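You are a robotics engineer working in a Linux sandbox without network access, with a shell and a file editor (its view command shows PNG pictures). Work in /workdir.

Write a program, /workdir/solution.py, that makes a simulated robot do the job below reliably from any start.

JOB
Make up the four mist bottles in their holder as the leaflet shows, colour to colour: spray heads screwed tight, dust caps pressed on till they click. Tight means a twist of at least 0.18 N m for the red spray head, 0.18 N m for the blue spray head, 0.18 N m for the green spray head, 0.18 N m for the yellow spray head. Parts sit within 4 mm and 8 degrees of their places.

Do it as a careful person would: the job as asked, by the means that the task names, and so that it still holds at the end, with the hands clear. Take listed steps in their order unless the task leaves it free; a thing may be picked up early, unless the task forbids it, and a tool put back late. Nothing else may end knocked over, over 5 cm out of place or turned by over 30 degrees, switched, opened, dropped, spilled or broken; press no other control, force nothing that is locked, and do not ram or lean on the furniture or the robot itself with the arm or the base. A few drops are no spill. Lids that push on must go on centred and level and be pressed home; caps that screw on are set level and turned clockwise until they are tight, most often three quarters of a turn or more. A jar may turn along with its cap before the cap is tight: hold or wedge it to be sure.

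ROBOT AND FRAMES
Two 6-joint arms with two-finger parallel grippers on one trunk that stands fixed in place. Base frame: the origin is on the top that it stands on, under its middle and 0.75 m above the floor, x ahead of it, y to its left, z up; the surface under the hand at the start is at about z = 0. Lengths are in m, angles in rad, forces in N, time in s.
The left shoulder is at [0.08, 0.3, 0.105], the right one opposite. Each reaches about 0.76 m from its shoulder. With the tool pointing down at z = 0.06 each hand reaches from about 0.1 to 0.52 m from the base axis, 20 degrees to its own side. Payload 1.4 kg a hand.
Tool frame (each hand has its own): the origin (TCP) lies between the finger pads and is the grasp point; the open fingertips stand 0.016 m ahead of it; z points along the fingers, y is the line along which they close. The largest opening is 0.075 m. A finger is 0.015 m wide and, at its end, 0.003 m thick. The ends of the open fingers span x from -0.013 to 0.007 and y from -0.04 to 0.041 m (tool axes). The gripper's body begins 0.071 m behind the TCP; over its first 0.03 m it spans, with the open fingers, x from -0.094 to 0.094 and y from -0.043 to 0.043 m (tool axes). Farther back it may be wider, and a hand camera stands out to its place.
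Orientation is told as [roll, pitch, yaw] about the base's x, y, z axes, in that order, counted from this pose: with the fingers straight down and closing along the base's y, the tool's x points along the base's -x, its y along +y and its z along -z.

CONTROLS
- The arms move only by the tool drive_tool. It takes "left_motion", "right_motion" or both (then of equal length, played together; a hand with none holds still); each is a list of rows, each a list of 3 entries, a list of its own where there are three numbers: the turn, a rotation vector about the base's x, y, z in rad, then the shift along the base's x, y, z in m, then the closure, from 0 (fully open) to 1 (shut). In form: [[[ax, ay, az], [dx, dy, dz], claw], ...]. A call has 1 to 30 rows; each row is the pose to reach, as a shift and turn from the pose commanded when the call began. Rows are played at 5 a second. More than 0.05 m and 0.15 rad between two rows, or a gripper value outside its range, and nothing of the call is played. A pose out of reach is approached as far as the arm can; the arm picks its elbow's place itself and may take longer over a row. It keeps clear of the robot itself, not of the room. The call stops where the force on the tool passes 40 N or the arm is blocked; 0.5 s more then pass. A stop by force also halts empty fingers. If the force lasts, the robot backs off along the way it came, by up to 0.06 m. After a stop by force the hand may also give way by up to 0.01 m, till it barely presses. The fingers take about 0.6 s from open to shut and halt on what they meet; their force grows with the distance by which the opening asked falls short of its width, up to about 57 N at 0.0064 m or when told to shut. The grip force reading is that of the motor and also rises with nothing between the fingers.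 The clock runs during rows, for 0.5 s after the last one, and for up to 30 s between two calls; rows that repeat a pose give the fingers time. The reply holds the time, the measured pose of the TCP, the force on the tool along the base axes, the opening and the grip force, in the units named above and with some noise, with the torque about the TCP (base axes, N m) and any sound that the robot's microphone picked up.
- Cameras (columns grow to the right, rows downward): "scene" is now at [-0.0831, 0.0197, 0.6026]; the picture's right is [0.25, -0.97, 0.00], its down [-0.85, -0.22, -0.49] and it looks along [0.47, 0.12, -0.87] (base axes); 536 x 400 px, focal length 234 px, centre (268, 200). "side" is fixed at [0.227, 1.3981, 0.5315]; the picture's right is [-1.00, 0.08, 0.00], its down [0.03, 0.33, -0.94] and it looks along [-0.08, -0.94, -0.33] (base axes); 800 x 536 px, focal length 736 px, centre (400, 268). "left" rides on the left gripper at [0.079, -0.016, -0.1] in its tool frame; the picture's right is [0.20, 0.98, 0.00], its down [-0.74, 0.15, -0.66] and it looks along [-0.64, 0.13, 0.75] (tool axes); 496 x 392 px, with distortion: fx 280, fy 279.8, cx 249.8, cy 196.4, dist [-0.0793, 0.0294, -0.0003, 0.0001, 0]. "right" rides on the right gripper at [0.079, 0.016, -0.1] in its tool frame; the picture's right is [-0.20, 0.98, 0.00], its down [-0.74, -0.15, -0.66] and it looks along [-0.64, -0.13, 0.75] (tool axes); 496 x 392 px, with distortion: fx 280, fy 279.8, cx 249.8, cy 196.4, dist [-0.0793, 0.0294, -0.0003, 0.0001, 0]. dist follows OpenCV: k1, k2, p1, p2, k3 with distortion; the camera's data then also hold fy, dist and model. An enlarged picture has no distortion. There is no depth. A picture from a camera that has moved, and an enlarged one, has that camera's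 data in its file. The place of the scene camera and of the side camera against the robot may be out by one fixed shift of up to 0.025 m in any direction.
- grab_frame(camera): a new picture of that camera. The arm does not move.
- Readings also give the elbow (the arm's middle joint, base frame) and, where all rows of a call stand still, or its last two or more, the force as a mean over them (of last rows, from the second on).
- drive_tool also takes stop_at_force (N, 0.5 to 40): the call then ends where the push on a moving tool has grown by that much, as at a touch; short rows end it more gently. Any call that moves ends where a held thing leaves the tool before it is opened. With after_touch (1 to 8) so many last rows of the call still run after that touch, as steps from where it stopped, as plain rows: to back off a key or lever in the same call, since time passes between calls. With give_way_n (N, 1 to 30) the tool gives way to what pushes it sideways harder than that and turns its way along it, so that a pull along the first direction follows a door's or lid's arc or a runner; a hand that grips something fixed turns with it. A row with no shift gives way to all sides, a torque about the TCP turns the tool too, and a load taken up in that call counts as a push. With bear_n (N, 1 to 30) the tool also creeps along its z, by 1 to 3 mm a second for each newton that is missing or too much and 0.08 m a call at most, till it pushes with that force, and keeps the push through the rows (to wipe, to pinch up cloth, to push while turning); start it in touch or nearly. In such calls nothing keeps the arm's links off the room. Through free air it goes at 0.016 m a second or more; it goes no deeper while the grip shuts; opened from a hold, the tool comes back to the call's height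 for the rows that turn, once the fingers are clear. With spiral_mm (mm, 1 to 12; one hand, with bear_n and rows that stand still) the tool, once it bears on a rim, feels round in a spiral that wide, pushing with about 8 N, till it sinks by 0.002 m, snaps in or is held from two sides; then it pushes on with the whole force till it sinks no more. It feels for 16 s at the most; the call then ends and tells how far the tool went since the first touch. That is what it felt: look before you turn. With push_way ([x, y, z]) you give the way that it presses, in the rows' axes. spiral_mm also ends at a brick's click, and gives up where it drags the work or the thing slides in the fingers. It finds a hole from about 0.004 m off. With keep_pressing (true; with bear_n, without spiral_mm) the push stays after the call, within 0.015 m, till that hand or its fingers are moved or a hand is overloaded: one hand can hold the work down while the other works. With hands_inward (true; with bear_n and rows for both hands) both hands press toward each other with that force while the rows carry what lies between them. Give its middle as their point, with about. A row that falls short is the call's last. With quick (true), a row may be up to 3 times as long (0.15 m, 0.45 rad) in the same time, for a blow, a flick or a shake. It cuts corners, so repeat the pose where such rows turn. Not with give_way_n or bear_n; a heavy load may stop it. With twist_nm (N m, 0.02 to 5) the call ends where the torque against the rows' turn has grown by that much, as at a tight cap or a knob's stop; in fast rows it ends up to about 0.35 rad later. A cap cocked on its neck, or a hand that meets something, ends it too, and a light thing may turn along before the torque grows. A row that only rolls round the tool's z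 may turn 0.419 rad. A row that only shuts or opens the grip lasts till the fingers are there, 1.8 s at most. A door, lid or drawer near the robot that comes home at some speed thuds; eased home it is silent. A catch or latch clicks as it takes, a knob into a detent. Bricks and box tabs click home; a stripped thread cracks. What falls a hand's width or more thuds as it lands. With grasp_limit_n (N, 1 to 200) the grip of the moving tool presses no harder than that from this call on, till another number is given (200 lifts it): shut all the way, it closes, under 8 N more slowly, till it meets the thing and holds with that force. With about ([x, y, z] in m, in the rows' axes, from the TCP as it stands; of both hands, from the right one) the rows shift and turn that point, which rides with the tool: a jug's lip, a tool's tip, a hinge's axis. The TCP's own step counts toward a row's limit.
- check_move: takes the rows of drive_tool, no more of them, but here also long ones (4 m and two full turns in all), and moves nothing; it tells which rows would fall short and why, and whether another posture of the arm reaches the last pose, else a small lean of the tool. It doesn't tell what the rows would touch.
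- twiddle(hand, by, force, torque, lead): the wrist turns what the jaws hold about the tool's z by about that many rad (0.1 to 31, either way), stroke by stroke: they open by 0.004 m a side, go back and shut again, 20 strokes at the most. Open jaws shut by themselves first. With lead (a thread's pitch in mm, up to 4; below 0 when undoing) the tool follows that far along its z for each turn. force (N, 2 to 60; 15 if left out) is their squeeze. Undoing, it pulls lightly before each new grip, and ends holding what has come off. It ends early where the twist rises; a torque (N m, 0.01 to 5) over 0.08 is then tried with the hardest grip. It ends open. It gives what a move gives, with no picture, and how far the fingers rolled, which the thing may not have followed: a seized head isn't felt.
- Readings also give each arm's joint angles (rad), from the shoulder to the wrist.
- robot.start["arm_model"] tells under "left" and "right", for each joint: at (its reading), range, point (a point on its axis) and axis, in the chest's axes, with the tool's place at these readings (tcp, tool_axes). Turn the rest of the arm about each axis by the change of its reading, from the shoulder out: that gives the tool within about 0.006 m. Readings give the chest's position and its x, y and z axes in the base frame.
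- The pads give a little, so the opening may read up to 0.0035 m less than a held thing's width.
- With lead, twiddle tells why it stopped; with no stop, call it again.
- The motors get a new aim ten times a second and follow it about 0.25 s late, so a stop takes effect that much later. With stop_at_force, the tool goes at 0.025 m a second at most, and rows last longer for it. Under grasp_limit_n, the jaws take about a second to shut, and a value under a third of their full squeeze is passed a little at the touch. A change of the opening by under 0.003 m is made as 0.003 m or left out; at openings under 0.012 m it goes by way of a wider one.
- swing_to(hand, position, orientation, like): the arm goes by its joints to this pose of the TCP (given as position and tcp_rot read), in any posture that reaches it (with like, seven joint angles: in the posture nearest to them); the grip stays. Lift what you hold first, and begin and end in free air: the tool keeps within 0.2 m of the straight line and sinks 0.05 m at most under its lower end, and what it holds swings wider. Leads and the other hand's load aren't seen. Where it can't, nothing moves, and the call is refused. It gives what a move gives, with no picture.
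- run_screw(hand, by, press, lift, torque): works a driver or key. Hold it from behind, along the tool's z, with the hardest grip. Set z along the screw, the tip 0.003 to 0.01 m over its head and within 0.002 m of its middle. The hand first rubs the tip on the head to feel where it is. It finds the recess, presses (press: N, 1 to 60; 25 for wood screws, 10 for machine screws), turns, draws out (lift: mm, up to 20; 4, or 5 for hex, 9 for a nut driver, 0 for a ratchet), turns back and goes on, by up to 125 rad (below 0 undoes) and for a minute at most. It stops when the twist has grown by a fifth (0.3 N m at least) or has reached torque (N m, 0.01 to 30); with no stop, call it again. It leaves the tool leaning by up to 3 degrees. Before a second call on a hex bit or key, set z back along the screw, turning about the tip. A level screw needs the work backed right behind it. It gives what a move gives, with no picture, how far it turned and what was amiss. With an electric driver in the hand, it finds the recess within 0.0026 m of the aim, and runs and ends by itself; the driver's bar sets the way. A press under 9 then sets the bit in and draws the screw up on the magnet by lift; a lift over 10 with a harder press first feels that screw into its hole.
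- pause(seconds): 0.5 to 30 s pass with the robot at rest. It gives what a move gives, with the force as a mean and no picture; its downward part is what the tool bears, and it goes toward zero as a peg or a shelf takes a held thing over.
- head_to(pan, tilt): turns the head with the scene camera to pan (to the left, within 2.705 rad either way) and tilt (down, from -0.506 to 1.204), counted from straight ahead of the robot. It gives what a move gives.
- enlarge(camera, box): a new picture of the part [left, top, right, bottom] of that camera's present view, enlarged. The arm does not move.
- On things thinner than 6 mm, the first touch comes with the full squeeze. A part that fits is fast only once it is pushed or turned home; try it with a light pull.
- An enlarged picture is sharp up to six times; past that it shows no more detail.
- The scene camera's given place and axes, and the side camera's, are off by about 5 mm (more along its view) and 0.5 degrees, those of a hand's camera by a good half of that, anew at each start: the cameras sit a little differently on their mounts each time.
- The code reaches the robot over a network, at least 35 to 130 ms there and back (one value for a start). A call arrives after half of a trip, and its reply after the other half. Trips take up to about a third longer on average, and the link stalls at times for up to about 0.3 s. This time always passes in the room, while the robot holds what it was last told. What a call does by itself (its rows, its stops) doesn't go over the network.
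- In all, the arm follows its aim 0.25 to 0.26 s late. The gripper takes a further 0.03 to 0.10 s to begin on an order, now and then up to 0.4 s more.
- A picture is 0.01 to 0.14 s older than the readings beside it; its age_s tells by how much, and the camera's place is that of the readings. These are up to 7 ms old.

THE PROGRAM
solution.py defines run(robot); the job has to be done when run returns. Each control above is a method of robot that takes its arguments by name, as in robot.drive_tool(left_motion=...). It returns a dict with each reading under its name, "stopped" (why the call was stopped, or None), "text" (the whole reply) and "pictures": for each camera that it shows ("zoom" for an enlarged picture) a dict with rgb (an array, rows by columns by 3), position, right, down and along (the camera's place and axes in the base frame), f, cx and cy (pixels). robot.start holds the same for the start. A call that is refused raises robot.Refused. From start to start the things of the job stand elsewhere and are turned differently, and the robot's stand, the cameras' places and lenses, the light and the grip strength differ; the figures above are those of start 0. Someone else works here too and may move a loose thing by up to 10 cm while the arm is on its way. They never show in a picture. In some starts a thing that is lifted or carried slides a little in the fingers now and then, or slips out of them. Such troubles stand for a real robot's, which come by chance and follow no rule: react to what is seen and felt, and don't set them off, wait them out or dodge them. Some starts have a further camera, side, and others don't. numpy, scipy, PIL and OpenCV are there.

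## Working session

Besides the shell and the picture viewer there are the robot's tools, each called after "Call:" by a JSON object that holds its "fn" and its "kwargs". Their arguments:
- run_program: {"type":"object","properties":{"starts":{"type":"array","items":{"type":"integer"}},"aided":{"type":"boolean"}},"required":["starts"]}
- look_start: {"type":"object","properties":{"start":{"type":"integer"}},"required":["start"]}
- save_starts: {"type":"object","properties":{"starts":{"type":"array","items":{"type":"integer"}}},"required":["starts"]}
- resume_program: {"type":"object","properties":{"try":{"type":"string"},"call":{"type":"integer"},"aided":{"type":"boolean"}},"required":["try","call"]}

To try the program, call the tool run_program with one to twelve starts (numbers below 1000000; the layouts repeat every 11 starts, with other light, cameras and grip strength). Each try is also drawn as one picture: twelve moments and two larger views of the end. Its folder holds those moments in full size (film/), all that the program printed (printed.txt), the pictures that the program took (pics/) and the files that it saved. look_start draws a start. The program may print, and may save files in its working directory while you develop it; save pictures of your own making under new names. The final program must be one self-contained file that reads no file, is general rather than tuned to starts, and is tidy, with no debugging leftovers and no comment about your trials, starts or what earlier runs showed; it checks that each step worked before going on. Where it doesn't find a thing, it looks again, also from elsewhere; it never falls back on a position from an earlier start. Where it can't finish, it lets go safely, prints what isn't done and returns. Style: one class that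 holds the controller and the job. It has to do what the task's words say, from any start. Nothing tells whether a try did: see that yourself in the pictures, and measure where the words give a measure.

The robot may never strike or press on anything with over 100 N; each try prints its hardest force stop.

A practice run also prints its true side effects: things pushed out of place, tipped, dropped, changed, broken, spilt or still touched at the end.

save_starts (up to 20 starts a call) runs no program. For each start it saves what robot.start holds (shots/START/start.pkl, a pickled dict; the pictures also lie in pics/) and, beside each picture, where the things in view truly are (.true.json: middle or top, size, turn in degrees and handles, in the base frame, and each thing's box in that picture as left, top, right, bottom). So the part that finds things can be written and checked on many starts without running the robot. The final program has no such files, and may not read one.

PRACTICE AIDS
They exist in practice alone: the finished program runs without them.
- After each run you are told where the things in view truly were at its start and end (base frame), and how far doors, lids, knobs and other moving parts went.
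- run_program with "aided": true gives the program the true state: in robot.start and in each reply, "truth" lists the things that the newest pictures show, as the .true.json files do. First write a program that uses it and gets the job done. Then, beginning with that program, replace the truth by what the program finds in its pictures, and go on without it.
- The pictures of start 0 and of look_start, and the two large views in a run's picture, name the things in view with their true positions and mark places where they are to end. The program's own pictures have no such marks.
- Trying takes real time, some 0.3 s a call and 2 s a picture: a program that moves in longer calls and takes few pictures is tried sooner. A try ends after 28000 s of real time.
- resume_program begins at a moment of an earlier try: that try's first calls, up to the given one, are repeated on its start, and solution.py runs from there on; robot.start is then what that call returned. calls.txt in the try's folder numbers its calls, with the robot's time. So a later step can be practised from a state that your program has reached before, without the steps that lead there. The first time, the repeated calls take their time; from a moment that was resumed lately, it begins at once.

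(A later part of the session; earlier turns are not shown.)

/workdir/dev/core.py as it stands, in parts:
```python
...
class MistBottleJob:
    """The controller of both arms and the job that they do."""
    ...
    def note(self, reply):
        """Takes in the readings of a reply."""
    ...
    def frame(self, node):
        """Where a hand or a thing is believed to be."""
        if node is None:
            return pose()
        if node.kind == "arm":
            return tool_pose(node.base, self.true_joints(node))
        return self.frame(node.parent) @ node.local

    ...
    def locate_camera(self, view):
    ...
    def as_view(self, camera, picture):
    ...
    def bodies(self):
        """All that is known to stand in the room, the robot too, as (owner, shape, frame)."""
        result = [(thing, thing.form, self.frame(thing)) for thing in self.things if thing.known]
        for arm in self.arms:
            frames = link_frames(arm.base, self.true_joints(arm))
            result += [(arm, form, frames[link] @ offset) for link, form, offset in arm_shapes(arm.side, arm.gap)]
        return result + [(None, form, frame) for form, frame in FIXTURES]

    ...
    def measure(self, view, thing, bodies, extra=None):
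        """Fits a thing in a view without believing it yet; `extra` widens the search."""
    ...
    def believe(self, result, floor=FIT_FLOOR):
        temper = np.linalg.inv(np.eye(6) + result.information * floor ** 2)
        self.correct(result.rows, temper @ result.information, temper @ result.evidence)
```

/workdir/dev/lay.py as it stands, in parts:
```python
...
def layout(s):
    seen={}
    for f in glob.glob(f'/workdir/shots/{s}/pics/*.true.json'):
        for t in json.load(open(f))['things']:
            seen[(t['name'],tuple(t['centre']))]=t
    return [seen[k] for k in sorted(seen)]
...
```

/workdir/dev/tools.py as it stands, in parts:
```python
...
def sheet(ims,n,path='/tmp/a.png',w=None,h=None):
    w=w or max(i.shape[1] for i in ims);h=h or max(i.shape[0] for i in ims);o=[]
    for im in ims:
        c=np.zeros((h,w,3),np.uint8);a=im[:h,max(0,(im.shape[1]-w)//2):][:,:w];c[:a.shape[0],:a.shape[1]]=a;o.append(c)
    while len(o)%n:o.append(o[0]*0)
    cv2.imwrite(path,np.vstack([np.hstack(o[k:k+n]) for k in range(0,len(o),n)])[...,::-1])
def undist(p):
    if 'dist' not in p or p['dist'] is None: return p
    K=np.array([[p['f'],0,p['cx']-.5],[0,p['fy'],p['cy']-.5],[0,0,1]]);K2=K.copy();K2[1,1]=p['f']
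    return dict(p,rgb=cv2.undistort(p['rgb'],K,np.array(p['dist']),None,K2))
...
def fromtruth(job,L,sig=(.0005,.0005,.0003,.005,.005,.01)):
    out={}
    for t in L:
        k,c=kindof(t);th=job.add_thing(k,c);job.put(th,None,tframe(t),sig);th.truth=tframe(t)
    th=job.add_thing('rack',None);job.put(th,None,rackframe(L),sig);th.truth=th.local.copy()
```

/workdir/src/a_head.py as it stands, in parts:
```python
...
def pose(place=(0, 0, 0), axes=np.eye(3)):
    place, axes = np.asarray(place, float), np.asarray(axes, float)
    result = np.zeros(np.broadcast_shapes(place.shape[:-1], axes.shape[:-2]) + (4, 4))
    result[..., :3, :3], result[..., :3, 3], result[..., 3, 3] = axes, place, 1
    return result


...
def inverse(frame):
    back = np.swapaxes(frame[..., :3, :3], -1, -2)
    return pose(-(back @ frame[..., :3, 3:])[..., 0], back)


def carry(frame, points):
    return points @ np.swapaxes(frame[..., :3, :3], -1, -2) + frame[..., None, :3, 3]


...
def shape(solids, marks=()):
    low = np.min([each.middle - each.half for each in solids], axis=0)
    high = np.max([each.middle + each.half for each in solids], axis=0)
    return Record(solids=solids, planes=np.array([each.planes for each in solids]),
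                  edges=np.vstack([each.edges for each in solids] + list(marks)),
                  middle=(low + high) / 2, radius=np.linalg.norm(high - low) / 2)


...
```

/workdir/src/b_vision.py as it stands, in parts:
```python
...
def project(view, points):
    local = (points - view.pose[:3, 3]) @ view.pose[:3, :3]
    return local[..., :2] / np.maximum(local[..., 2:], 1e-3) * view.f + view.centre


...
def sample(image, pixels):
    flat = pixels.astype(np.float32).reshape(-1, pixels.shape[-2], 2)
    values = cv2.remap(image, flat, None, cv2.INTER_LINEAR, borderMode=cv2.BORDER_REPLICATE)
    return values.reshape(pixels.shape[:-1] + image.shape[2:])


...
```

View /tmp/g.png

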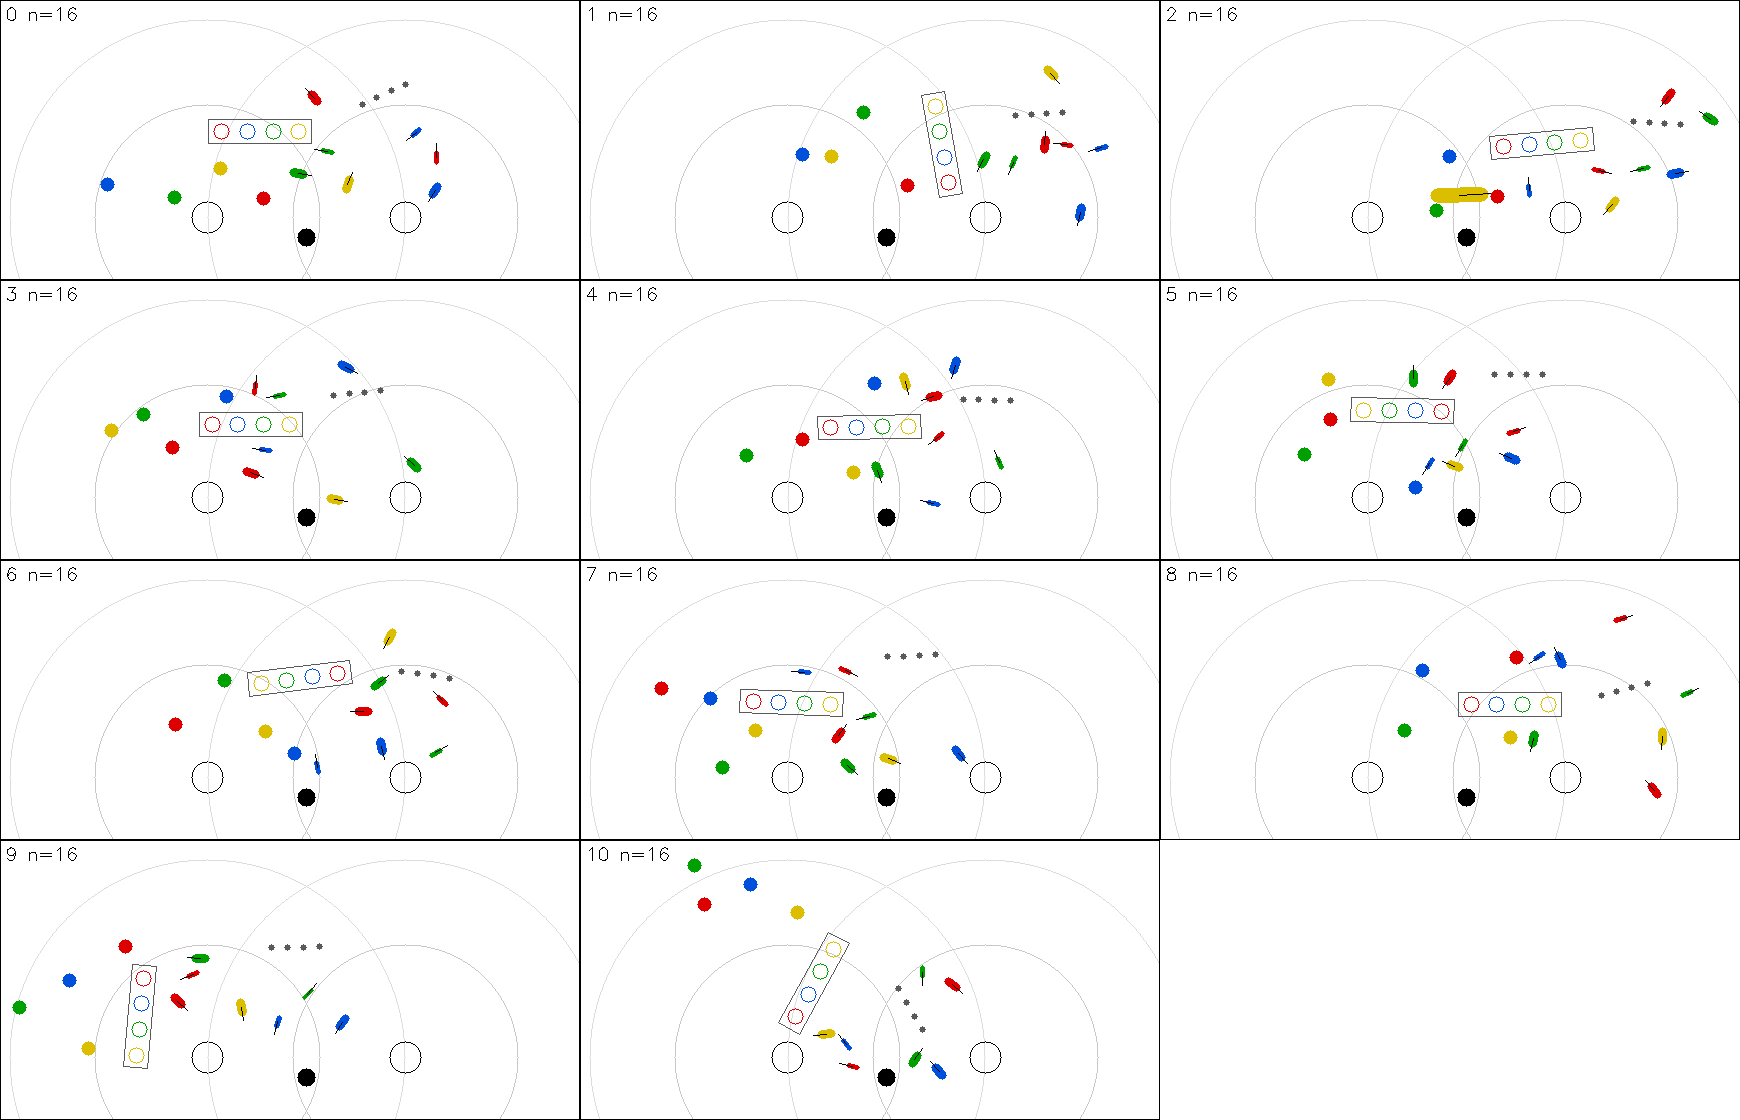

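View /workdir/start0/pics/000_side.png

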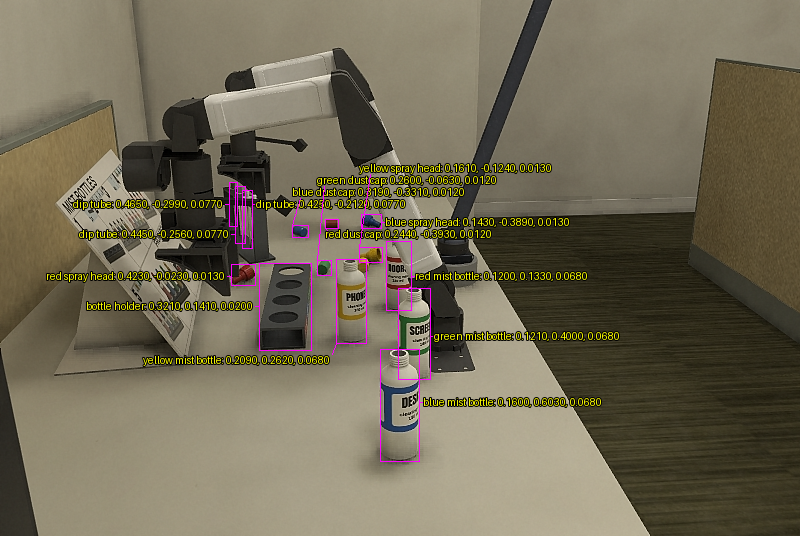

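View /workdir/start0/pics/000_scene.png

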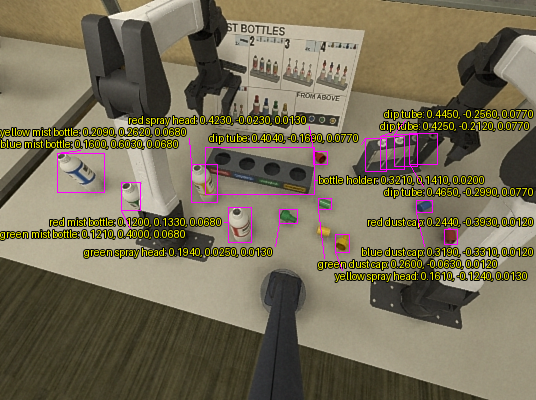

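```bash
cd /workdir/dev; wc -l e*.py; tail -n 40 e10.py; echo ------; tail -n 30 e11.py; echo ------; tail -n 30 e12.py; for r in 017 018 019 020; do echo == $r; cut -c1-250 ../runs/${r}_start4/log.txt | grep -v "^     " | tail -n 14; done
```

```text
   22 e1.py
   21 e10.py
   23 e11.py
   25 e12.py
   46 e13.py
   33 e2.py
   29 e3.py
   27 e4.py
   16 e5.py
   17 e6.py
   12 e7.py
   13 e8.py
   17 e9.py
  301 total
def st(m,tag):
    T={t['name']:t for t in m.r.grab_frame(camera='scene')['truth']};a=T['red spray head'];b=T['red mist bottle'];p,R=m.pose('left');s=m.st
    m.say(f'[{m.r._n}]',tag,s['time_s'],round(np.degrees(R2rpy(R))[2],1),'L',s['left_force'],s['left_wrist_torque'][2],s['left_finger_gap'],s['left_finger_force'],'R',s['right_force'],s['right_wrist_torque'][2],s['right_finger_force'],'| head',np.round(np.array(a['centre'])*1e3),a['yaw'],a['tilt'],'bot',b['yaw'],'rel',(a['yaw']-b['yaw'])%360,[x[:80] for x in extra(m.last)]);return T
def run(robot):
    m=Mv(robot);h='left';a0=az(h,NECK);p=NECK+Z*0.009+[0.0045,-0.002,0]
    m.line(h,p,tool(a0,0),rstep=0.14);m.line(h,p,tool(a0+0.6,0),hold=1,rstep=0.14);m.claw(h,0,60);st(m,'grip')
    m.line(h,p-Z*0.045,tool(a0+0.6,0),step=0.005,hold=2);st(m,'press')
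    for k in range(5):
        m.play(h,[(p-Z*0.045,tool(a0+0.6-0.15*k-0.03*j,0)) for j in range(1,6)],hold=2);st(m,f'turn{k}')
    m.line(h,p);m.claw(h,0.05);T=st(m,'open')
    R=tool(a0,0.5);c=np.array(T['red spray head']['centre'])-Z*0.011;p=c-R@[0,0,0.006]
    m.line(h,p+Z*0.02,R);m.line(h,p,R,hold=1);m.claw(h,0,20);st(m,'grip');m.line(h,p+Z*0.11,R);st(m,'lift');m.pic(h,'collar lift')
    c=np.array([0.27,0.08,0.25]);a1=az(h,c)+0.3;R=tool(a1,0.5);m.line(h,c-R@[0,0,0.006],R,hold=1);T=st(m,'mid')
    g='right';b=np.array(T['red mist bottle']['centre'])-Z*0.04;Q=tool(az(g,b),1.4);q=b-Q@[0,0,0.0]
    m.claw(g,0.075);m.goto(g,q-Q[:,2]*0.07+Z*0.03,Q);m.pic(g,'before hold');m.line(g,q,Q,hold=1);m.pic(g,'at hold');m.claw(g,0,60);st(m,'hold')
    for F in (8,14,20,30,45,200):
        m.claw(h,0.04);R=tool(a1,0.5);m.line(h,c-R@[0,0,0.006],R,hold=1);m.claw(h,0,F);m.upd(robot.pause(seconds=1));st(m,f'F{F} grip')
        for k in range(1,6):
            Rs=[tool(a1-0.1*(k-1)-0.025*j,0.5) for j in range(1,5)]
            m.play(h,[(c-R@[0,0,0.006],R) for R in Rs],hold=3);st(m,f'  tw{k}')
    m.zoom(g,c,0.08,'tight')
------
def st(m,h,tag):
    T={t['name']:t for t in m.r.grab_frame(camera='scene')['truth']};a=T['red spray head'];b=T['red mist bottle'];c=T.get('red dust cap');p,R=m.pose(h);s=m.st
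    m.say(f'[{m.r._n}]',tag,s['time_s'],np.round(p*1e3),round(np.degrees(R2rpy(R))[2]),s[h+'_force'],s[h+'_wrist_torque'][2],s[h+'_finger_gap'],'| head',np.round(np.array(a['centre'])*1e3),a['tilt'],'bot',b['yaw'],'cap',c and (np.round(np.array(c['centre'])*1e3),c['tilt']),[x[:80] for x in extra(m.last)]);return T
def run(robot):
    m=Mv(robot);h='left';a0=az(h,NECK);p=NECK+Z*0.009+[0.0045,-0.002,0];J=[]
    m.line(h,p,tool(a0,0),rstep=0.14);m.line(h,p,tool(a0+0.9,0),hold=1,rstep=0.14);m.claw(h,0,200);st(m,h,'grip')
    for k in range(8):
        m.upd(robot.drive_tool(left_motion=[[[0,0,-0.04*min(j,6)],[0,0,0],1.0] for j in ([0]*8 if k==0 else [])+list(range(1,9))],bear_n=27,keep_pressing=True));st(m,h,f'turn{k}');m.say(m.last['text'] if k==0 else m.st.get('left_mean force'))
        m.upd(robot.pause(seconds=0.5));st(m,h,f' pause')
    m.upd(robot.drive_tool(left_motion=[[[0,0,0],[0,0,0],0.3]]));st(m,h,'opened');m.grip[h]=0.3;m.cmd[h]=m.rpose(h);m.upd(robot.drive_tool(left_motion=[[[0,0,0],[0,0,0.005],0.3]]));st(m,h,'up5')
    m.line(h,p);m.claw(h,0.05);T=st(m,h,'open');pickle.dump(J,open('J.pkl','wb'))
    m.line(h,p,tool(a0,0),rstep=0.14);m.line(h,p+[-0.02,0.01,0.06],tool(a0,0.3));home(m,h)
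    h='right';c=np.array([0.246,-0.158,0.012]);uaz=np.radians(-141-90);u=np.array([math.cos(uaz),math.sin(uaz),0]);al=np.radians(12);gp=np.array([0,0,0.008])
    R=pickpose(c,uaz,al);g=c+u*0.004;p=g-R@gp
    m.claw(h,0.045);m.goto(h,p+Z*0.19,rotmat(rotvec(R@m.pose(h)[1].T)*0.6)@m.pose(h)[1]);m.goto(h,p+Z*0.08,R);m.pic(h,'cap above');m.line(h,p,R,hold=1,step=0.01);m.pic(h,'cap open')
    m.claw(h,0,20);st(m,h,'grip');m.line(h,p+Z*0.1,R);st(m,h,'lift');m.zoom(h,p+Z*0.1,0.06,'inhand')
    N=np.array(T['red spray head']['centre'])-Z*0.004;R=tool(az(h,N)-0.2,np.pi/2-al);g=N+Z*0.019;p=g-R@gp
    m.goto(h,[0.3,-0.05,0.26],tool(0.8,1.0));m.goto(h,p+Z*0.06,R);m.line(h,p+Z*0.035,R,hold=1);T=st(m,h,'over');m.zoom(h,N+Z*0.03,0.09,'cap over');m.zoom('scene',N+Z*0.03,0.09,'cap over');m.zoom('left',N+Z*0.03,0.09,'cap over')
    d=N-np.array(T['red dust cap']['centre']);d[2]=0;p=p+d
    m.line(h,p+Z*0.035,R,hold=1);st(m,h,'over');m.line(h,p+Z*0.008,R,step=0.004);st(m,h,'down');m.zoom(h,N+Z*0.01,0.07,'cap on')
    for k in range(-1,12):
        m.play(h,[(p-Z*0.004*k,R)],hold=2);st(m,h,f'push{k}')
    m.line(h,m.pose(h)[0]);p=m.pose(h)[0];m.claw(h,0.045);st(m,h,'open');m.line(h,p-R[:,2]*0.05,R);st(m,h,'away');m.zoom(h,N+Z*0.01,0.07,'cap left')
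------
K=np.array([80,80,80,10,10,10.0])
def jac(h,a,X):
    P,R=chain(h,a);ax=[R[j]@AX[j] for j in range(6)];return np.array([np.r_[np.cross(ax[j],X-P[j]),ax[j]] for j in range(6)]).T
def loaded(h,p,R,F,M=(0,0,0)):
    a=ik(h,p,R);return fk(h,a+jac(h,a,p).T@np.r_[F,M]/K)
def st(m,h,tag):
    T={t['name']:t for t in m.r.grab_frame(camera='scene')['truth']};a=T['red spray head'];b=T['red mist bottle'];c=T.get('red dust cap');p,R=m.pose(h);s=m.st;H=T['bottle holder']
    m.say(f'[{m.r._n}]',tag,np.round(p*1e3),round(np.degrees(R2rpy(R))[2]),s[h+'_force'],s[h+'_wrist_torque'],s[h+'_finger_gap'],'| head',*np.round(np.array(a['centre'])*1e3),a['tilt'],'bot',b['yaw'],'H',*H['centre'],H['yaw'],H['tilt'],'cap',c and c['centre'][2],[x[:70] for x in extra(m.last)]);return T
def run(robot):
    m=Mv(robot);h='right';p,R=m.pose(h);m.line(h,p-R[:,2]*0.03+Z*0.08,R);home(m,h)
    h='left';a0=az(h,NECK);p=np.array([0.275,0.165,0.150]);m.claw(h,0.05);m.goto(h,p+Z*0.06-rz(a0)@[0.02,0,0],tool(a0,0.35));m.line(h,p+Z*0.01,tool(a0,0));m.line(h,p,tool(a0,0))
    for F,tw in (([0,0,-26],0.15),([0,0,-26],0.2),([0,0,-26],0.25),([0,0,-26],0.3),([0,-6,-25],0.25),([0,-6,-25],0.35),([0,-9,-24],0.35),([0,-9,-24],0.5)):
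        F=np.array(F,float);m.line(h,p,tool(a0+0.5,0),hold=1,rstep=0.14);m.claw(h,0,200)
        q=p-Z*0.004
        m.play(h,[loaded(h,q,tool(a0+0.5,0),F*k/6) for k in range(1,7)],hold=2);st(m,h,f'press{F}')
        m.play(h,[loaded(h,q,tool(a0+0.5-0.05*k,0),F) for k in range(1,21)],twist_nm=tw);st(m,h,f' tw{tw}')
        a,R=m.pose(h);m.cmd[h]=m.rpose(h) if m.last['stopped'] else m.cmd[h]
        if not m.last['stopped']: m.play(h,[loaded(h,q,tool(a0-0.5,0),F*k/4) for k in (3,2,1,0)],hold=1)
        else: m.play(h,[(a,R)],hold=1)
        st(m,h,' rel');m.claw(h,0.05)
    m.line(h,p,tool(a0,0),rstep=0.14);R=tool(a0,0.4);m.line(h,p+Z*0.06,R);m.claw(h,0)
    T=st(m,h,'above');c=np.array(T['red dust cap']['centre'])+Z*0.015;q=c-R@[0,0,0.016]+Z*0.002;m.line(h,q,R,hold=1,step=0.005);st(m,h,'touch');m.zoom(h,c,0.07,'cap press')
    for f in (3,6,9,12,15,18,22,26):
        m.play(h,[loaded(h,q-Z*0.002,R,[0,0,-f])],hold=2);st(m,h,f'cap{f}')
    m.play(h,[loaded(h,q,R,[0,0,-f]) for f in (20,15,10,5,0)]);m.line(h,q+Z*0.04,R);st(m,h,'end');m.zoom(h,c,0.07,'cap done')
== 017
[94]   tw4 358.9 -49.0 L [-0.8, -0.5, -0.3] 0.35 0.0293 31.3 R [-0.2, -0.4, 0.2] -0.31 59.8 | head [274.  75. 258.] 155.0 0 bot 159.0 rel 356.0 []
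[96]   tw5 361.0 -56.0 L [-0.7, -0.5, -2.1] 0.22 0.0288 28.9 R [-0.9, -0.1, -0.3] -0.2 59.3 | head [273.  76. 258.] 155.0 1 bot 159.0 rel 356.0 []
[101] F45 grip 366.6 -29.3 L [0.6, -0.2, 0.7] 0.06 0.0288 40.6 R [0.6, 0.3, 0.5] -0.07 59.4 | head [271.  76. 258.] 156.0 1 bot 160.0 rel 356.0 []
[103]   tw1 368.6 -31.4 L [0.6, -0.8, 0.5] 0.42 0.0288 40.0 R [-0.8, 1.0, 0.8] -0.34 59.4 | head [273.  74. 258.] 155.0 1 bot 159.0 rel 356.0 []
[105]   tw2 370.7 -35.9 L [0.0, -0.4, 0.0] 0.6 0.0288 40.9 R [-0.3, 1.1, 0.6] -0.52 59.0 | head [276.  73. 258.] 154.0 1 bot 158.0 rel 356.0 []
[107]   tw3 372.8 -40.9 L [0.6, -2.0, 1.6] 0.7 0.0288 41.6 R [0.4, 1.2, -0.6] -0.67 59.5 | head [277.  72. 258.] 153.0 1 bot 157.0 rel 356.0 []
[109]   tw4 374.9 -49.0 L [0.0, 1.0, -0.9] 0.35 0.0281 36.7 R [-0.1, -0.1, 0.7] -0.33 59.4 | head [276.  71. 259.] 154.0 2 bot 158.0 rel 356.0 []
[111]   tw5 377.0 -55.5 L [-1.0, -0.3, -0.2] 0.37 0.0276 34.3 R [-0.1, 0.3, -0.1] -0.41 59.1 | head [276.  71. 259.] 154.0 2 bot 158.0 rel 356.0 []
[116] F200 grip 382.4 -29.1 L [-0.6, 0.8, -0.1] 0.0 0.0283 60.5 R [-0.3, -0.5, -0.6] -0.07 58.9 | head [272.  74. 259.] 156.0 1 bot 160.0 rel 356.0 []
[118]   tw1 384.4 -30.8 L [-0.6, -1.9, 1.7] 0.5 0.0283 60.8 R [-0.4, 0.5, 1.0] -0.48 59.0 | head [275.  73. 259.] 154.0 1 bot 158.0 rel 356.0 []
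[120]   tw2 386.5 -35.1 L [-0.1, -1.5, 0.4] 0.75 0.0286 59.7 R [0.2, 1.2, 0.4] -0.72 58.7 | head [278.  71. 258.] 153.0 1 bot 157.0 rel 356.0 []
[122]   tw3 388.6 -41.1 L [0.8, -2.5, 0.6] 0.69 0.0286 59.5 R [-1.0, -0.5, 0.3] -0.62 59.4 | head [278.  71. 259.] 153.0 1 bot 157.0 rel 356.0 []
[124]   tw4 390.6 -49.7 L [0.6, -0.2, 0.5] 0.31 0.0269 60.6 R [-0.2, 0.6, -0.1] -0.34 58.6 | head [277.  72. 259.] 154.0 1 bot 158.0 rel 356.0 []
[126]   tw5 392.7 -54.1 L [-0.2, -1.9, -0.4] 0.6 0.0269 60.3 R [-0.6, 1.1, -0.1] -0.56 59.5 | head [277.  72. 259.] 154.0 1 bot 158.0 rel 356.0 []
== 018
[5] grip 265.8 [278. 165. 150.] 19 [0.9, -0.4, 0.4] -0.01 0.0286 | head [272. 166. 148.] 0 bot -162.0 cap (array([ 246., -158.,   12.]), 90) []
   OFF [-5.  1. 47.]
[7] press 269.2 [272. 167. 142.] 20 [2.2, 1.6, 32.5] 0.01 0.0288 | head [266. 169. 145.] 3 bot -162.0 cap (array([ 246., -158.,   12.]), 90) []
   note ['stops so far: 1, the hardest at 40 N', 'stopped in row 6 (left hand): the force on the tool passed its limit at 40 N (the readings are from after the stop); the commanded pose is now the measured one']
   OFF [-2. -1. 51.]
STOP stopped in row 6 (left hand): the force on the tool passed its limit at 40 N (the readings are from after the stop); the commanded pose is now the measured one
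[9] turn0 271.0 [274. 165. 147.] 13 [0.9, -1.1, 0.8] -0.02 0.0286 | head [268. 167. 146.] 1 bot -166.0 cap (array([ 246., -158.,   12.]), 90) ['stops so far: 1, the hardest at 40 N', 'stopped in row 6 (left hand): the force on the tool passed its lim
== 019
[90] push8 340.8 [272. 163. 166.] 39 [-0.5, -1.6, 4.5] 0.01 0.0235 | head [277. 173. 148.] 3 bot 109.0 cap (array([276., 172., 161.]), 6) ['stops so far: 1, the hardest at 40 N']
   note ['stops so far: 1, the hardest at 40 N']
   OFF [ 2.  8. 39.]
[92] push9 342.1 [272. 164. 167.] 35 [-0.9, -2.1, 3.2] 0.0 0.0235 | head [277. 174. 148.] 3 bot 108.0 cap (array([277., 173., 161.]), 6) ['stops so far: 1, the hardest at 40 N']
   note ['stops so far: 1, the hardest at 40 N']
   OFF [ 2.  8. 43.]
[94] push10 343.4 [272. 165. 166.] 31 [-1.1, -1.4, 5.1] 0.01 0.0235 | head [277. 174. 148.] 4 bot 108.0 cap (array([277., 173., 161.]), 6) ['stops so far: 1, the hardest at 40 N']
   note ['stops so far: 1, the hardest at 40 N']
   OFF [ 3.  8. 47.]
[96] push11 344.6 [273. 165. 165.] 25 [-0.9, -1.9, 5.5] -0.05 0.0235 | head [277. 174. 148.] 3 bot 108.0 cap (array([277., 173., 161.]), 5) ['stops so far: 1, the hardest at 40 N']
   note ['stops so far: 1, the hardest at 40 N']
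[99] open 346.5 [273. 165. 167.] 24 [0.0, -0.2, -0.8] -0.01 0.0454 | head [272. 167. 147.] 0 bot 108.0 cap (array([273., 167., 160.]), 0) ['stops so far: 1, the hardest at 40 N']
   note ['stops so far: 1, the hardest at 40 N']
[101] away 347.6 [246. 126. 178.] 55 [0.4, 1.5, -1.7] -0.04 0.0454 | head [272. 167. 147.] 0 bot 108.0 cap (array([273., 167., 160.]), 0) ['stops so far: 1, the hardest at 40 N']
== 020
[83] above [275. 164. 210.] -32 [1.3, 0.1, 1.1] [-0.01, 0.04, -0.03] 0.0 | head 226.0 171.0 146.0 18 bot 91.0 H 0.266 0.053 0.02 -88.0 0 cap 0.158 []
[85] touch [218. 173. 190.] -32 [0.8, 0.5, 0.9] [-0.04, -0.03, -0.01] 0.0 | head 226.0 171.0 146.0 18 bot 91.0 H 0.266 0.053 0.02 -88.0 0 cap 0.158 []
[88] cap3 [215. 176. 185.] -32 [-0.9, -0.1, 2.6] [-0.01, 0.0, -0.01] 0.0 | head 226.0 170.0 146.0 18 bot 92.0 H 0.266 0.053 0.02 -88.0 0 cap 0.159 []
[90] cap6 [212. 177. 184.] -32 [-0.6, -0.1, 2.7] [-0.06, -0.05, -0.03] 0.0 | head 224.0 172.0 145.0 19 bot 91.0 H 0.266 0.053 0.019 -88.0 0 cap 0.157 []
[92] cap9 [212. 178. 183.] -32 [-0.1, -0.2, 6.4] [-0.08, -0.19, -0.01] 0.0 | head 224.0 173.0 146.0 19 bot 91.0 H 0.266 0.053 0.02 -88.0 0 cap 0.157 []
[94] cap12 [211. 179. 183.] -32 [-1.0, 0.3, 6.5] [-0.09, -0.13, 0.0] 0.0 | head 223.0 174.0 145.0 20 bot 91.0 H 0.266 0.053 0.019 -88.0 0 cap 0.156 []
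   note ['heard: snap']
[96] cap15 [211. 179. 181.] -32 [-0.2, 1.0, 9.4] [-0.13, -0.1, -0.03] 0.0 | head 221.0 174.0 145.0 20 bot 91.0 H 0.266 0.053 0.019 -88.0 0 cap 0.156 ['heard: snap']
[98] cap18 [209. 180. 181.] -32 [-0.7, 0.3, 14.2] [-0.15, -0.15, -0.01] 0.0 | head 220.0 175.0 145.0 21 bot 91.0 H 0.266 0.053 0.02 -88.0 0 cap 0.155 []
   OFF [ 23. -17.  22.]
[100] cap22 [208. 182. 180.] -32 [0.0, 0.0, 16.7] [-0.2, -0.24, 0.01] 0.0 | head 219.0 176.0 145.0 22 bot 91.0 H 0.266 0.053 0.02 -88.0 1 cap 0.155 []
   OFF [ 26. -20.  25.]
[102] cap26 [206. 183. 178.] -32 [-0.2, 0.6, 19.5] [-0.26, -0.33, -0.02] 0.0 | head 218.0 176.0 144.0 22 bot 90.0 H 0.266 0.053 0.02 -88.0 1 cap 0.155 []
[105] end [216. 175. 228.] -32 [-0.2, 2.0, -2.9] [-0.06, -0.05, 0.0] 0.0 | head 224.0 177.0 146.0 20 bot 90.0 H 0.266 0.053 0.02 -88.0 0 cap 0.157 []
```

```bash
cd /workdir/dev; cut -c1-210 ../runs/020_start4/log.txt | grep -v "^     \|OFF\|note\|STOP" | head -n 25; tail -n 12 e9.py; grep -v "^     \|OFF\|note" ../runs/016_start4/log.txt | cut -c1-190 | awk 'NR%2==0' | head -30
```

```text
[11] press[  0.   0. -26.] [276. 164. 146.] -3 [-0.5, 0.1, 19.2] [-0.18, -0.18, -0.03] 0.0281 | head 273.0 166.0 145.0 0 bot 108.0 H 0.273 0.052 0.019 -90.0 0 cap 0.158 []
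[13]  tw0.15 [272. 165. 150.] -4 [0.7, -1.1, 0.1] [0.02, 0.05, -0.01] 0.0281 | head 270.0 167.0 147.0 1 bot 108.0 H 0.271 0.052 0.019 -89.0 0 cap 0.16 ['stopped in row 3 (left hand): the torque grew by the amou
[15]  rel [272. 165. 150.] -4 [-1.1, -0.5, 1.7] [-0.01, 0.02, 0.06] 0.0281 | head 270.0 167.0 147.0 1 bot 108.0 H 0.271 0.052 0.019 -89.0 0 cap 0.16 []
[20] press[  0.   0. -26.] [278. 165. 144.] -4 [-1.0, -1.0, 26.4] [0.02, 0.01, 0.03] 0.0278 | head 270.0 167.0 145.0 0 bot 108.0 H 0.271 0.052 0.019 -89.0 0 cap 0.158 []
[22]  tw0.2 [274. 164. 148.] -4 [0.2, 0.1, -0.6] [0.01, 0.04, 0.02] 0.0278 | head 267.0 167.0 147.0 1 bot 108.0 H 0.269 0.053 0.019 -89.0 0 cap 0.16 ['stopped in row 3 (left hand): the torque grew by the amount
[24]  rel [274. 164. 148.] -4 [-0.3, 1.2, 1.5] [0.02, 0.05, 0.01] 0.0278 | head 267.0 167.0 147.0 1 bot 108.0 H 0.269 0.053 0.019 -89.0 0 cap 0.16 []
[29] press[  0.   0. -26.] [279. 165. 142.] -4 [0.4, -0.3, 23.9] [0.02, 0.07, 0.03] 0.0278 | head 267.0 167.0 145.0 0 bot 108.0 H 0.269 0.053 0.019 -89.0 0 cap 0.158 []
[31]  tw0.25 [276. 164. 145.] -6 [0.3, 0.1, -0.5] [-0.01, 0.02, 0.03] 0.0278 | head 264.0 167.0 148.0 1 bot 106.0 H 0.268 0.053 0.019 -88.0 0 cap 0.16 ['stopped in row 3 (left hand): the torque grew by the amou
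[33]  rel [276. 164. 145.] -6 [0.4, 0.4, 0.7] [0.01, 0.02, 0.05] 0.0278 | head 264.0 167.0 148.0 1 bot 106.0 H 0.268 0.053 0.02 -88.0 0 cap 0.16 []
[38] press[  0.   0. -26.] [278. 164. 142.] -4 [-0.8, 0.6, 25.5] [-0.06, 0.07, -0.04] 0.0278 | head 264.0 167.0 145.0 0 bot 106.0 H 0.268 0.053 0.019 -88.0 0 cap 0.158 []
[40]  tw0.3 [274. 164. 145.] -11 [-0.4, -0.1, 0.1] [-0.01, 0.08, 0.01] 0.0278 | head 261.0 168.0 147.0 1 bot 99.0 H 0.266 0.053 0.019 -88.0 0 cap 0.16 ['stopped in row 5 (left hand): the force on the tool passe
[42]  rel [274. 164. 145.] -11 [-0.3, 0.5, 1.5] [-0.02, 0.01, 0.04] 0.0278 | head 261.0 168.0 147.0 1 bot 99.0 H 0.266 0.053 0.019 -88.0 0 cap 0.16 []
[47] press[  0.  -6. -25.] [281. 161. 142.] -4 [-0.7, 3.0, 22.6] [0.01, -0.25, -0.14] 0.0235 | head 223.0 171.0 144.0 19 bot 91.0 H 0.266 0.053 0.019 -88.0 0 cap 0.156 []
[49]  tw0.25 [297. 143. 109.] -4 [-0.2, 0.4, 1.6] [0.06, 0.05, 0.03] 0.0 | head 226.0 171.0 146.0 18 bot 91.0 H 0.266 0.053 0.019 -88.0 0 cap 0.158 ['stopped in row 1 (left hand): the held thing left the tool; 
[51]  rel [297. 143. 109.] -4 [-0.6, 1.4, -0.1] [0.02, 0.01, -0.02] 0.0 | head 226.0 171.0 146.0 18 bot 91.0 H 0.266 0.053 0.02 -88.0 0 cap 0.158 []
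[56] press[  0.  -6. -25.] [293. 141. 112.] -3 [-0.2, -0.2, 0.4] [0.04, -0.02, -0.03] 0.0 | head 226.0 171.0 146.0 18 bot 91.0 H 0.266 0.053 0.02 -88.0 0 cap 0.158 []
[58]  tw0.35 [287. 126. 107.] -60 [2.0, -1.1, -0.6] [0.0, 0.0, 0.02] 0.0 | head 226.0 171.0 146.0 18 bot 91.0 H 0.266 0.053 0.02 -88.0 0 cap 0.158 []
[60]  rel [275. 164. 144.] -60 [0.6, 0.6, -0.2] [-0.04, 0.0, -0.01] 0.0 | head 226.0 171.0 146.0 18 bot 91.0 H 0.266 0.053 0.02 -88.0 0 cap 0.158 []
[65] press[  0.  -9. -24.] [297. 128. 114.] -3 [0.7, -0.1, -0.9] [0.01, -0.04, -0.01] 0.0 | head 226.0 171.0 146.0 18 bot 91.0 H 0.266 0.053 0.02 -88.0 0 cap 0.158 []
[67]  tw0.35 [291. 111. 109.] -60 [2.2, -3.4, 1.4] [0.06, 0.02, 0.06] 0.0 | head 226.0 171.0 146.0 18 bot 91.0 H 0.266 0.053 0.02 -88.0 0 cap 0.158 []
[69]  rel [276. 164. 143.] -60 [0.0, -1.0, -0.5] [-0.02, -0.01, 0.0] 0.0 | head 226.0 171.0 146.0 18 bot 91.0 H 0.266 0.053 0.02 -88.0 0 cap 0.158 []
[74] press[  0.  -9. -24.] [296. 129. 114.] -3 [-0.6, 0.1, 0.6] [0.01, 0.01, 0.01] 0.0 | head 226.0 171.0 146.0 18 bot 91.0 H 0.266 0.053 0.02 -88.0 0 cap 0.158 []
[76]  tw0.5 [291. 112. 109.] -61 [0.8, -0.5, -0.1] [0.04, -0.02, 0.06] 0.0 | head 226.0 171.0 146.0 18 bot 91.0 H 0.266 0.053 0.02 -88.0 0 cap 0.158 []
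[78]  rel [275. 164. 143.] -60 [0.8, -0.2, 0.1] [-0.03, 0.0, 0.01] 0.0 | head 226.0 171.0 146.0 18 bot 91.0 H 0.266 0.053 0.02 -88.0 0 cap 0.158 []
[83] above [275. 164. 210.] -32 [1.3, 0.1, 1.1] [-0.01, 0.04, -0.03] 0.0 | head 226.0 171.0 146.0 18 bot 91.0 H 0.266 0.053 0.02 -88.0 0 cap 0.158 []
    h='right';c=np.array([0.246,-0.158,0.012]);uaz=np.radians(-141-90);u=np.array([math.cos(uaz),math.sin(uaz),0]);al=np.radians(25);gp=np.array([0,0,0.008])
    R=pickpose(c,uaz,al);g=c+u*0.004;p=g-R@gp
    m.claw(h,0.045);m.goto(h,p+Z*0.19,rotmat(rotvec(R@m.pose(h)[1].T)*0.6)@m.pose(h)[1]);m.goto(h,p+Z*0.08,R);m.pic(h,'cap above');m.line(h,p,R,hold=1,step=0.01);m.pic(h,'cap open')
    m.claw(h,0,15);stc(m,h,'grip');m.line(h,p+Z*0.1,R);stc(m,h,'lift');m.zoom(h,p+Z*0.1,0.06,'inhand')
    N=np.array([0.272,0.166,0.143]);R=tool(az(h,N),np.pi/2-al);g=N+Z*0.019;p=g-R@gp
    m.goto(h,[0.3,-0.05,0.24],tool(0.8,1.0));m.goto(h,p+Z*0.05,R);m.line(h,p+Z*0.035,R,hold=1);T=stc(m,h,'over');m.zoom(h,N+Z*0.03,0.09,'cap over')
    d=N-np.array(T['red dust cap']['centre']);d[2]=0;p=p+d
    m.line(h,p+Z*0.035,R,hold=1);stc(m,h,'over');m.line(h,p-Z*0.02,R,stop_at_force=4,step=0.004);stc(m,h,'down');m.zoom(h,N+Z*0.01,0.07,'cap on')
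    p=m.pose(h)[0]
    for k in range(1,9):
        m.play(h,[(p-Z*0.004*k,R)],hold=1);stc(m,h,f'push{k}')
    m.line(h,m.pose(h)[0]);p=m.pose(h)[0];m.claw(h,0.045);stc(m,h,'open');m.line(h,p-R[:,2]*0.05,R);stc(m,h,'away');m.zoom(h,N+Z*0.01,0.07,'cap left')
[14] lift 279.6 [ 240. -151.  118.] [-1.1, -3.3, -2.7] [0.04, -0.06, 0.03] 0.0197 | cap (array([ 246., -156.,   91.]), 88) bot [0.272, 0.166, 0.073] 0 []
[19] over 286.4 [270. 158. 205.] [-0.7, -0.1, 1.2] [-0.01, 0.02, 0.0] 0.0 | cap (array([341.,   2.,  15.]), 180) bot [0.272, 0.166, 0.073] 0 []
STOP stopped in row 2 (right hand): the force on the tool changed by as much as was asked; the commanded pose now lies on the row's line, as far along as the tool got
refused the box must be [left, top, right, bottom]
[29] push2 292.3 [201. 322. 189.] [-0.2, 2.2, 0.6] [0.0, 0.01, -0.01] 0.0 | cap (array([341.,   2.,  15.]), 180) bot [0.272, 0.166, 0.073] 0 []
[33] push4 294.4 [201. 322. 178.] [0.7, 1.5, 0.4] [-0.03, -0.03, 0.0] 0.0 | cap (array([341.,   2.,  15.]), 180) bot [0.272, 0.166, 0.073] 0 []
[37] push6 296.5 [201. 322. 172.] [-0.3, 2.7, 1.0] [-0.02, 0.0, -0.05] 0.0 | cap (array([341.,   2.,  15.]), 180) bot [0.272, 0.166, 0.073] 0 []
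[41] push8 298.6 [202. 322. 162.] [-0.1, 2.2, 2.5] [-0.05, 0.04, -0.03] 0.0 | cap (array([341.,   2.,  15.]), 180) bot [0.272, 0.166, 0.073] 0 []
[46] away 301.6 [183. 281. 184.] [1.2, 5.2, 1.4] [-0.02, 0.02, 0.0] 0.0454 | cap (array([341.,   2.,  15.]), 180) bot [0.272, 0.166, 0.073] 0 []
```

```bash
cd /workdir/dev; df -h /workdir | tail -1; du -sh ../runs; python - <<'E'
from tools import *
from lay import layout
V=pickle.load(open('/workdir/runs/022_start32/views.pkl','rb'))
print([(i,v[0],v[1],v[3]['rgb'].shape[:2],round(v[3]['f'])) for i,v in enumerate(V)][:24])
ims=[]
for s in (32,39):
    V=pickle.load(open(f'/workdir/runs/022_start{s}/views.pkl','rb'))
    st=dict(V[0][2]);st['pictures']={'scene':V[7][3],'left':V[43][3],'right':V[71][3]}
    job=MistBottleJob(NS(start=st));fromtruth(job,layout(s%11));H=[t for t in job.things if t.kind=='holder'][0];n=0
    for i,(cam,tag,st,p,_) in enumerate(V):
        if tag=='fingers':continue
        job.note(st);v=job.as_view(cam,undist(p));r=job.measure(v,H,job.bodies())
        if r and r.quality>.75:
            job.believe(r);v.pose=job.locate_camera(v)[0];F=job.frame(H)
            e=inverse(F)[:3]@v.pose[:,3]
            if -e[1]/np.linalg.norm(e)>.3 and n<5:
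                xs,zs=np.meshgrid(np.arange(-.16,.16,.0004),np.arange(.04,0,-.0004))
                px=project(v,carry(F,np.stack([xs,xs*0-.0363,zs],-1).reshape(-1,3))).reshape(xs.shape+(2,))
                ims.append(np.clip(sample(v.rgb,px),0,255).astype(np.uint8));n+=1
sheet(ims,2)
E
```

```text
/dev/vda        252G  2.0G   80G   3% /
432M	../runs
[(0, 'scene', 'wide', (400, 536), 208), (1, 'scene', 'tile', (400, 536), 517), (2, 'scene', 'tile', (400, 536), 517), (3, 'scene', 'tile', (400, 536), 517), (4, 'scene', 'tile', (400, 536), 517), (5, 'scene', 'tile', (400, 536), 517), (6, 'scene', 'tile', (400, 536), 517), (7, 'scene', 'wide', (400, 536), 208), (8, 'scene', 'tile', (400, 536), 517), (9, 'scene', 'tile', (400, 536), 517), (10, 'scene', 'tile', (400, 536), 517), (11, 'scene', 'tile', (400, 536), 517), (12, 'scene', 'tile', (400, 536), 517), (13, 'scene', 'tile', (400, 536), 517), (14, 'scene', 'wide', (400, 536), 208), (15, 'scene', 'tile', (400, 536), 517), (16, 'scene', 'tile', (400, 536), 517), (17, 'scene', 'tile', (400, 536), 517), (18, 'scene', 'tile', (400, 536), 517), (19, 'scene', 'tile', (400, 536), 517), (20, 'scene', 'tile', (400, 536), 517), (21, 'left', 'cal', (392, 496), 280), (22, 'left', 'cal', (392, 496), 280), (23, 'left', 'cal', (392, 496), 280)]
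```

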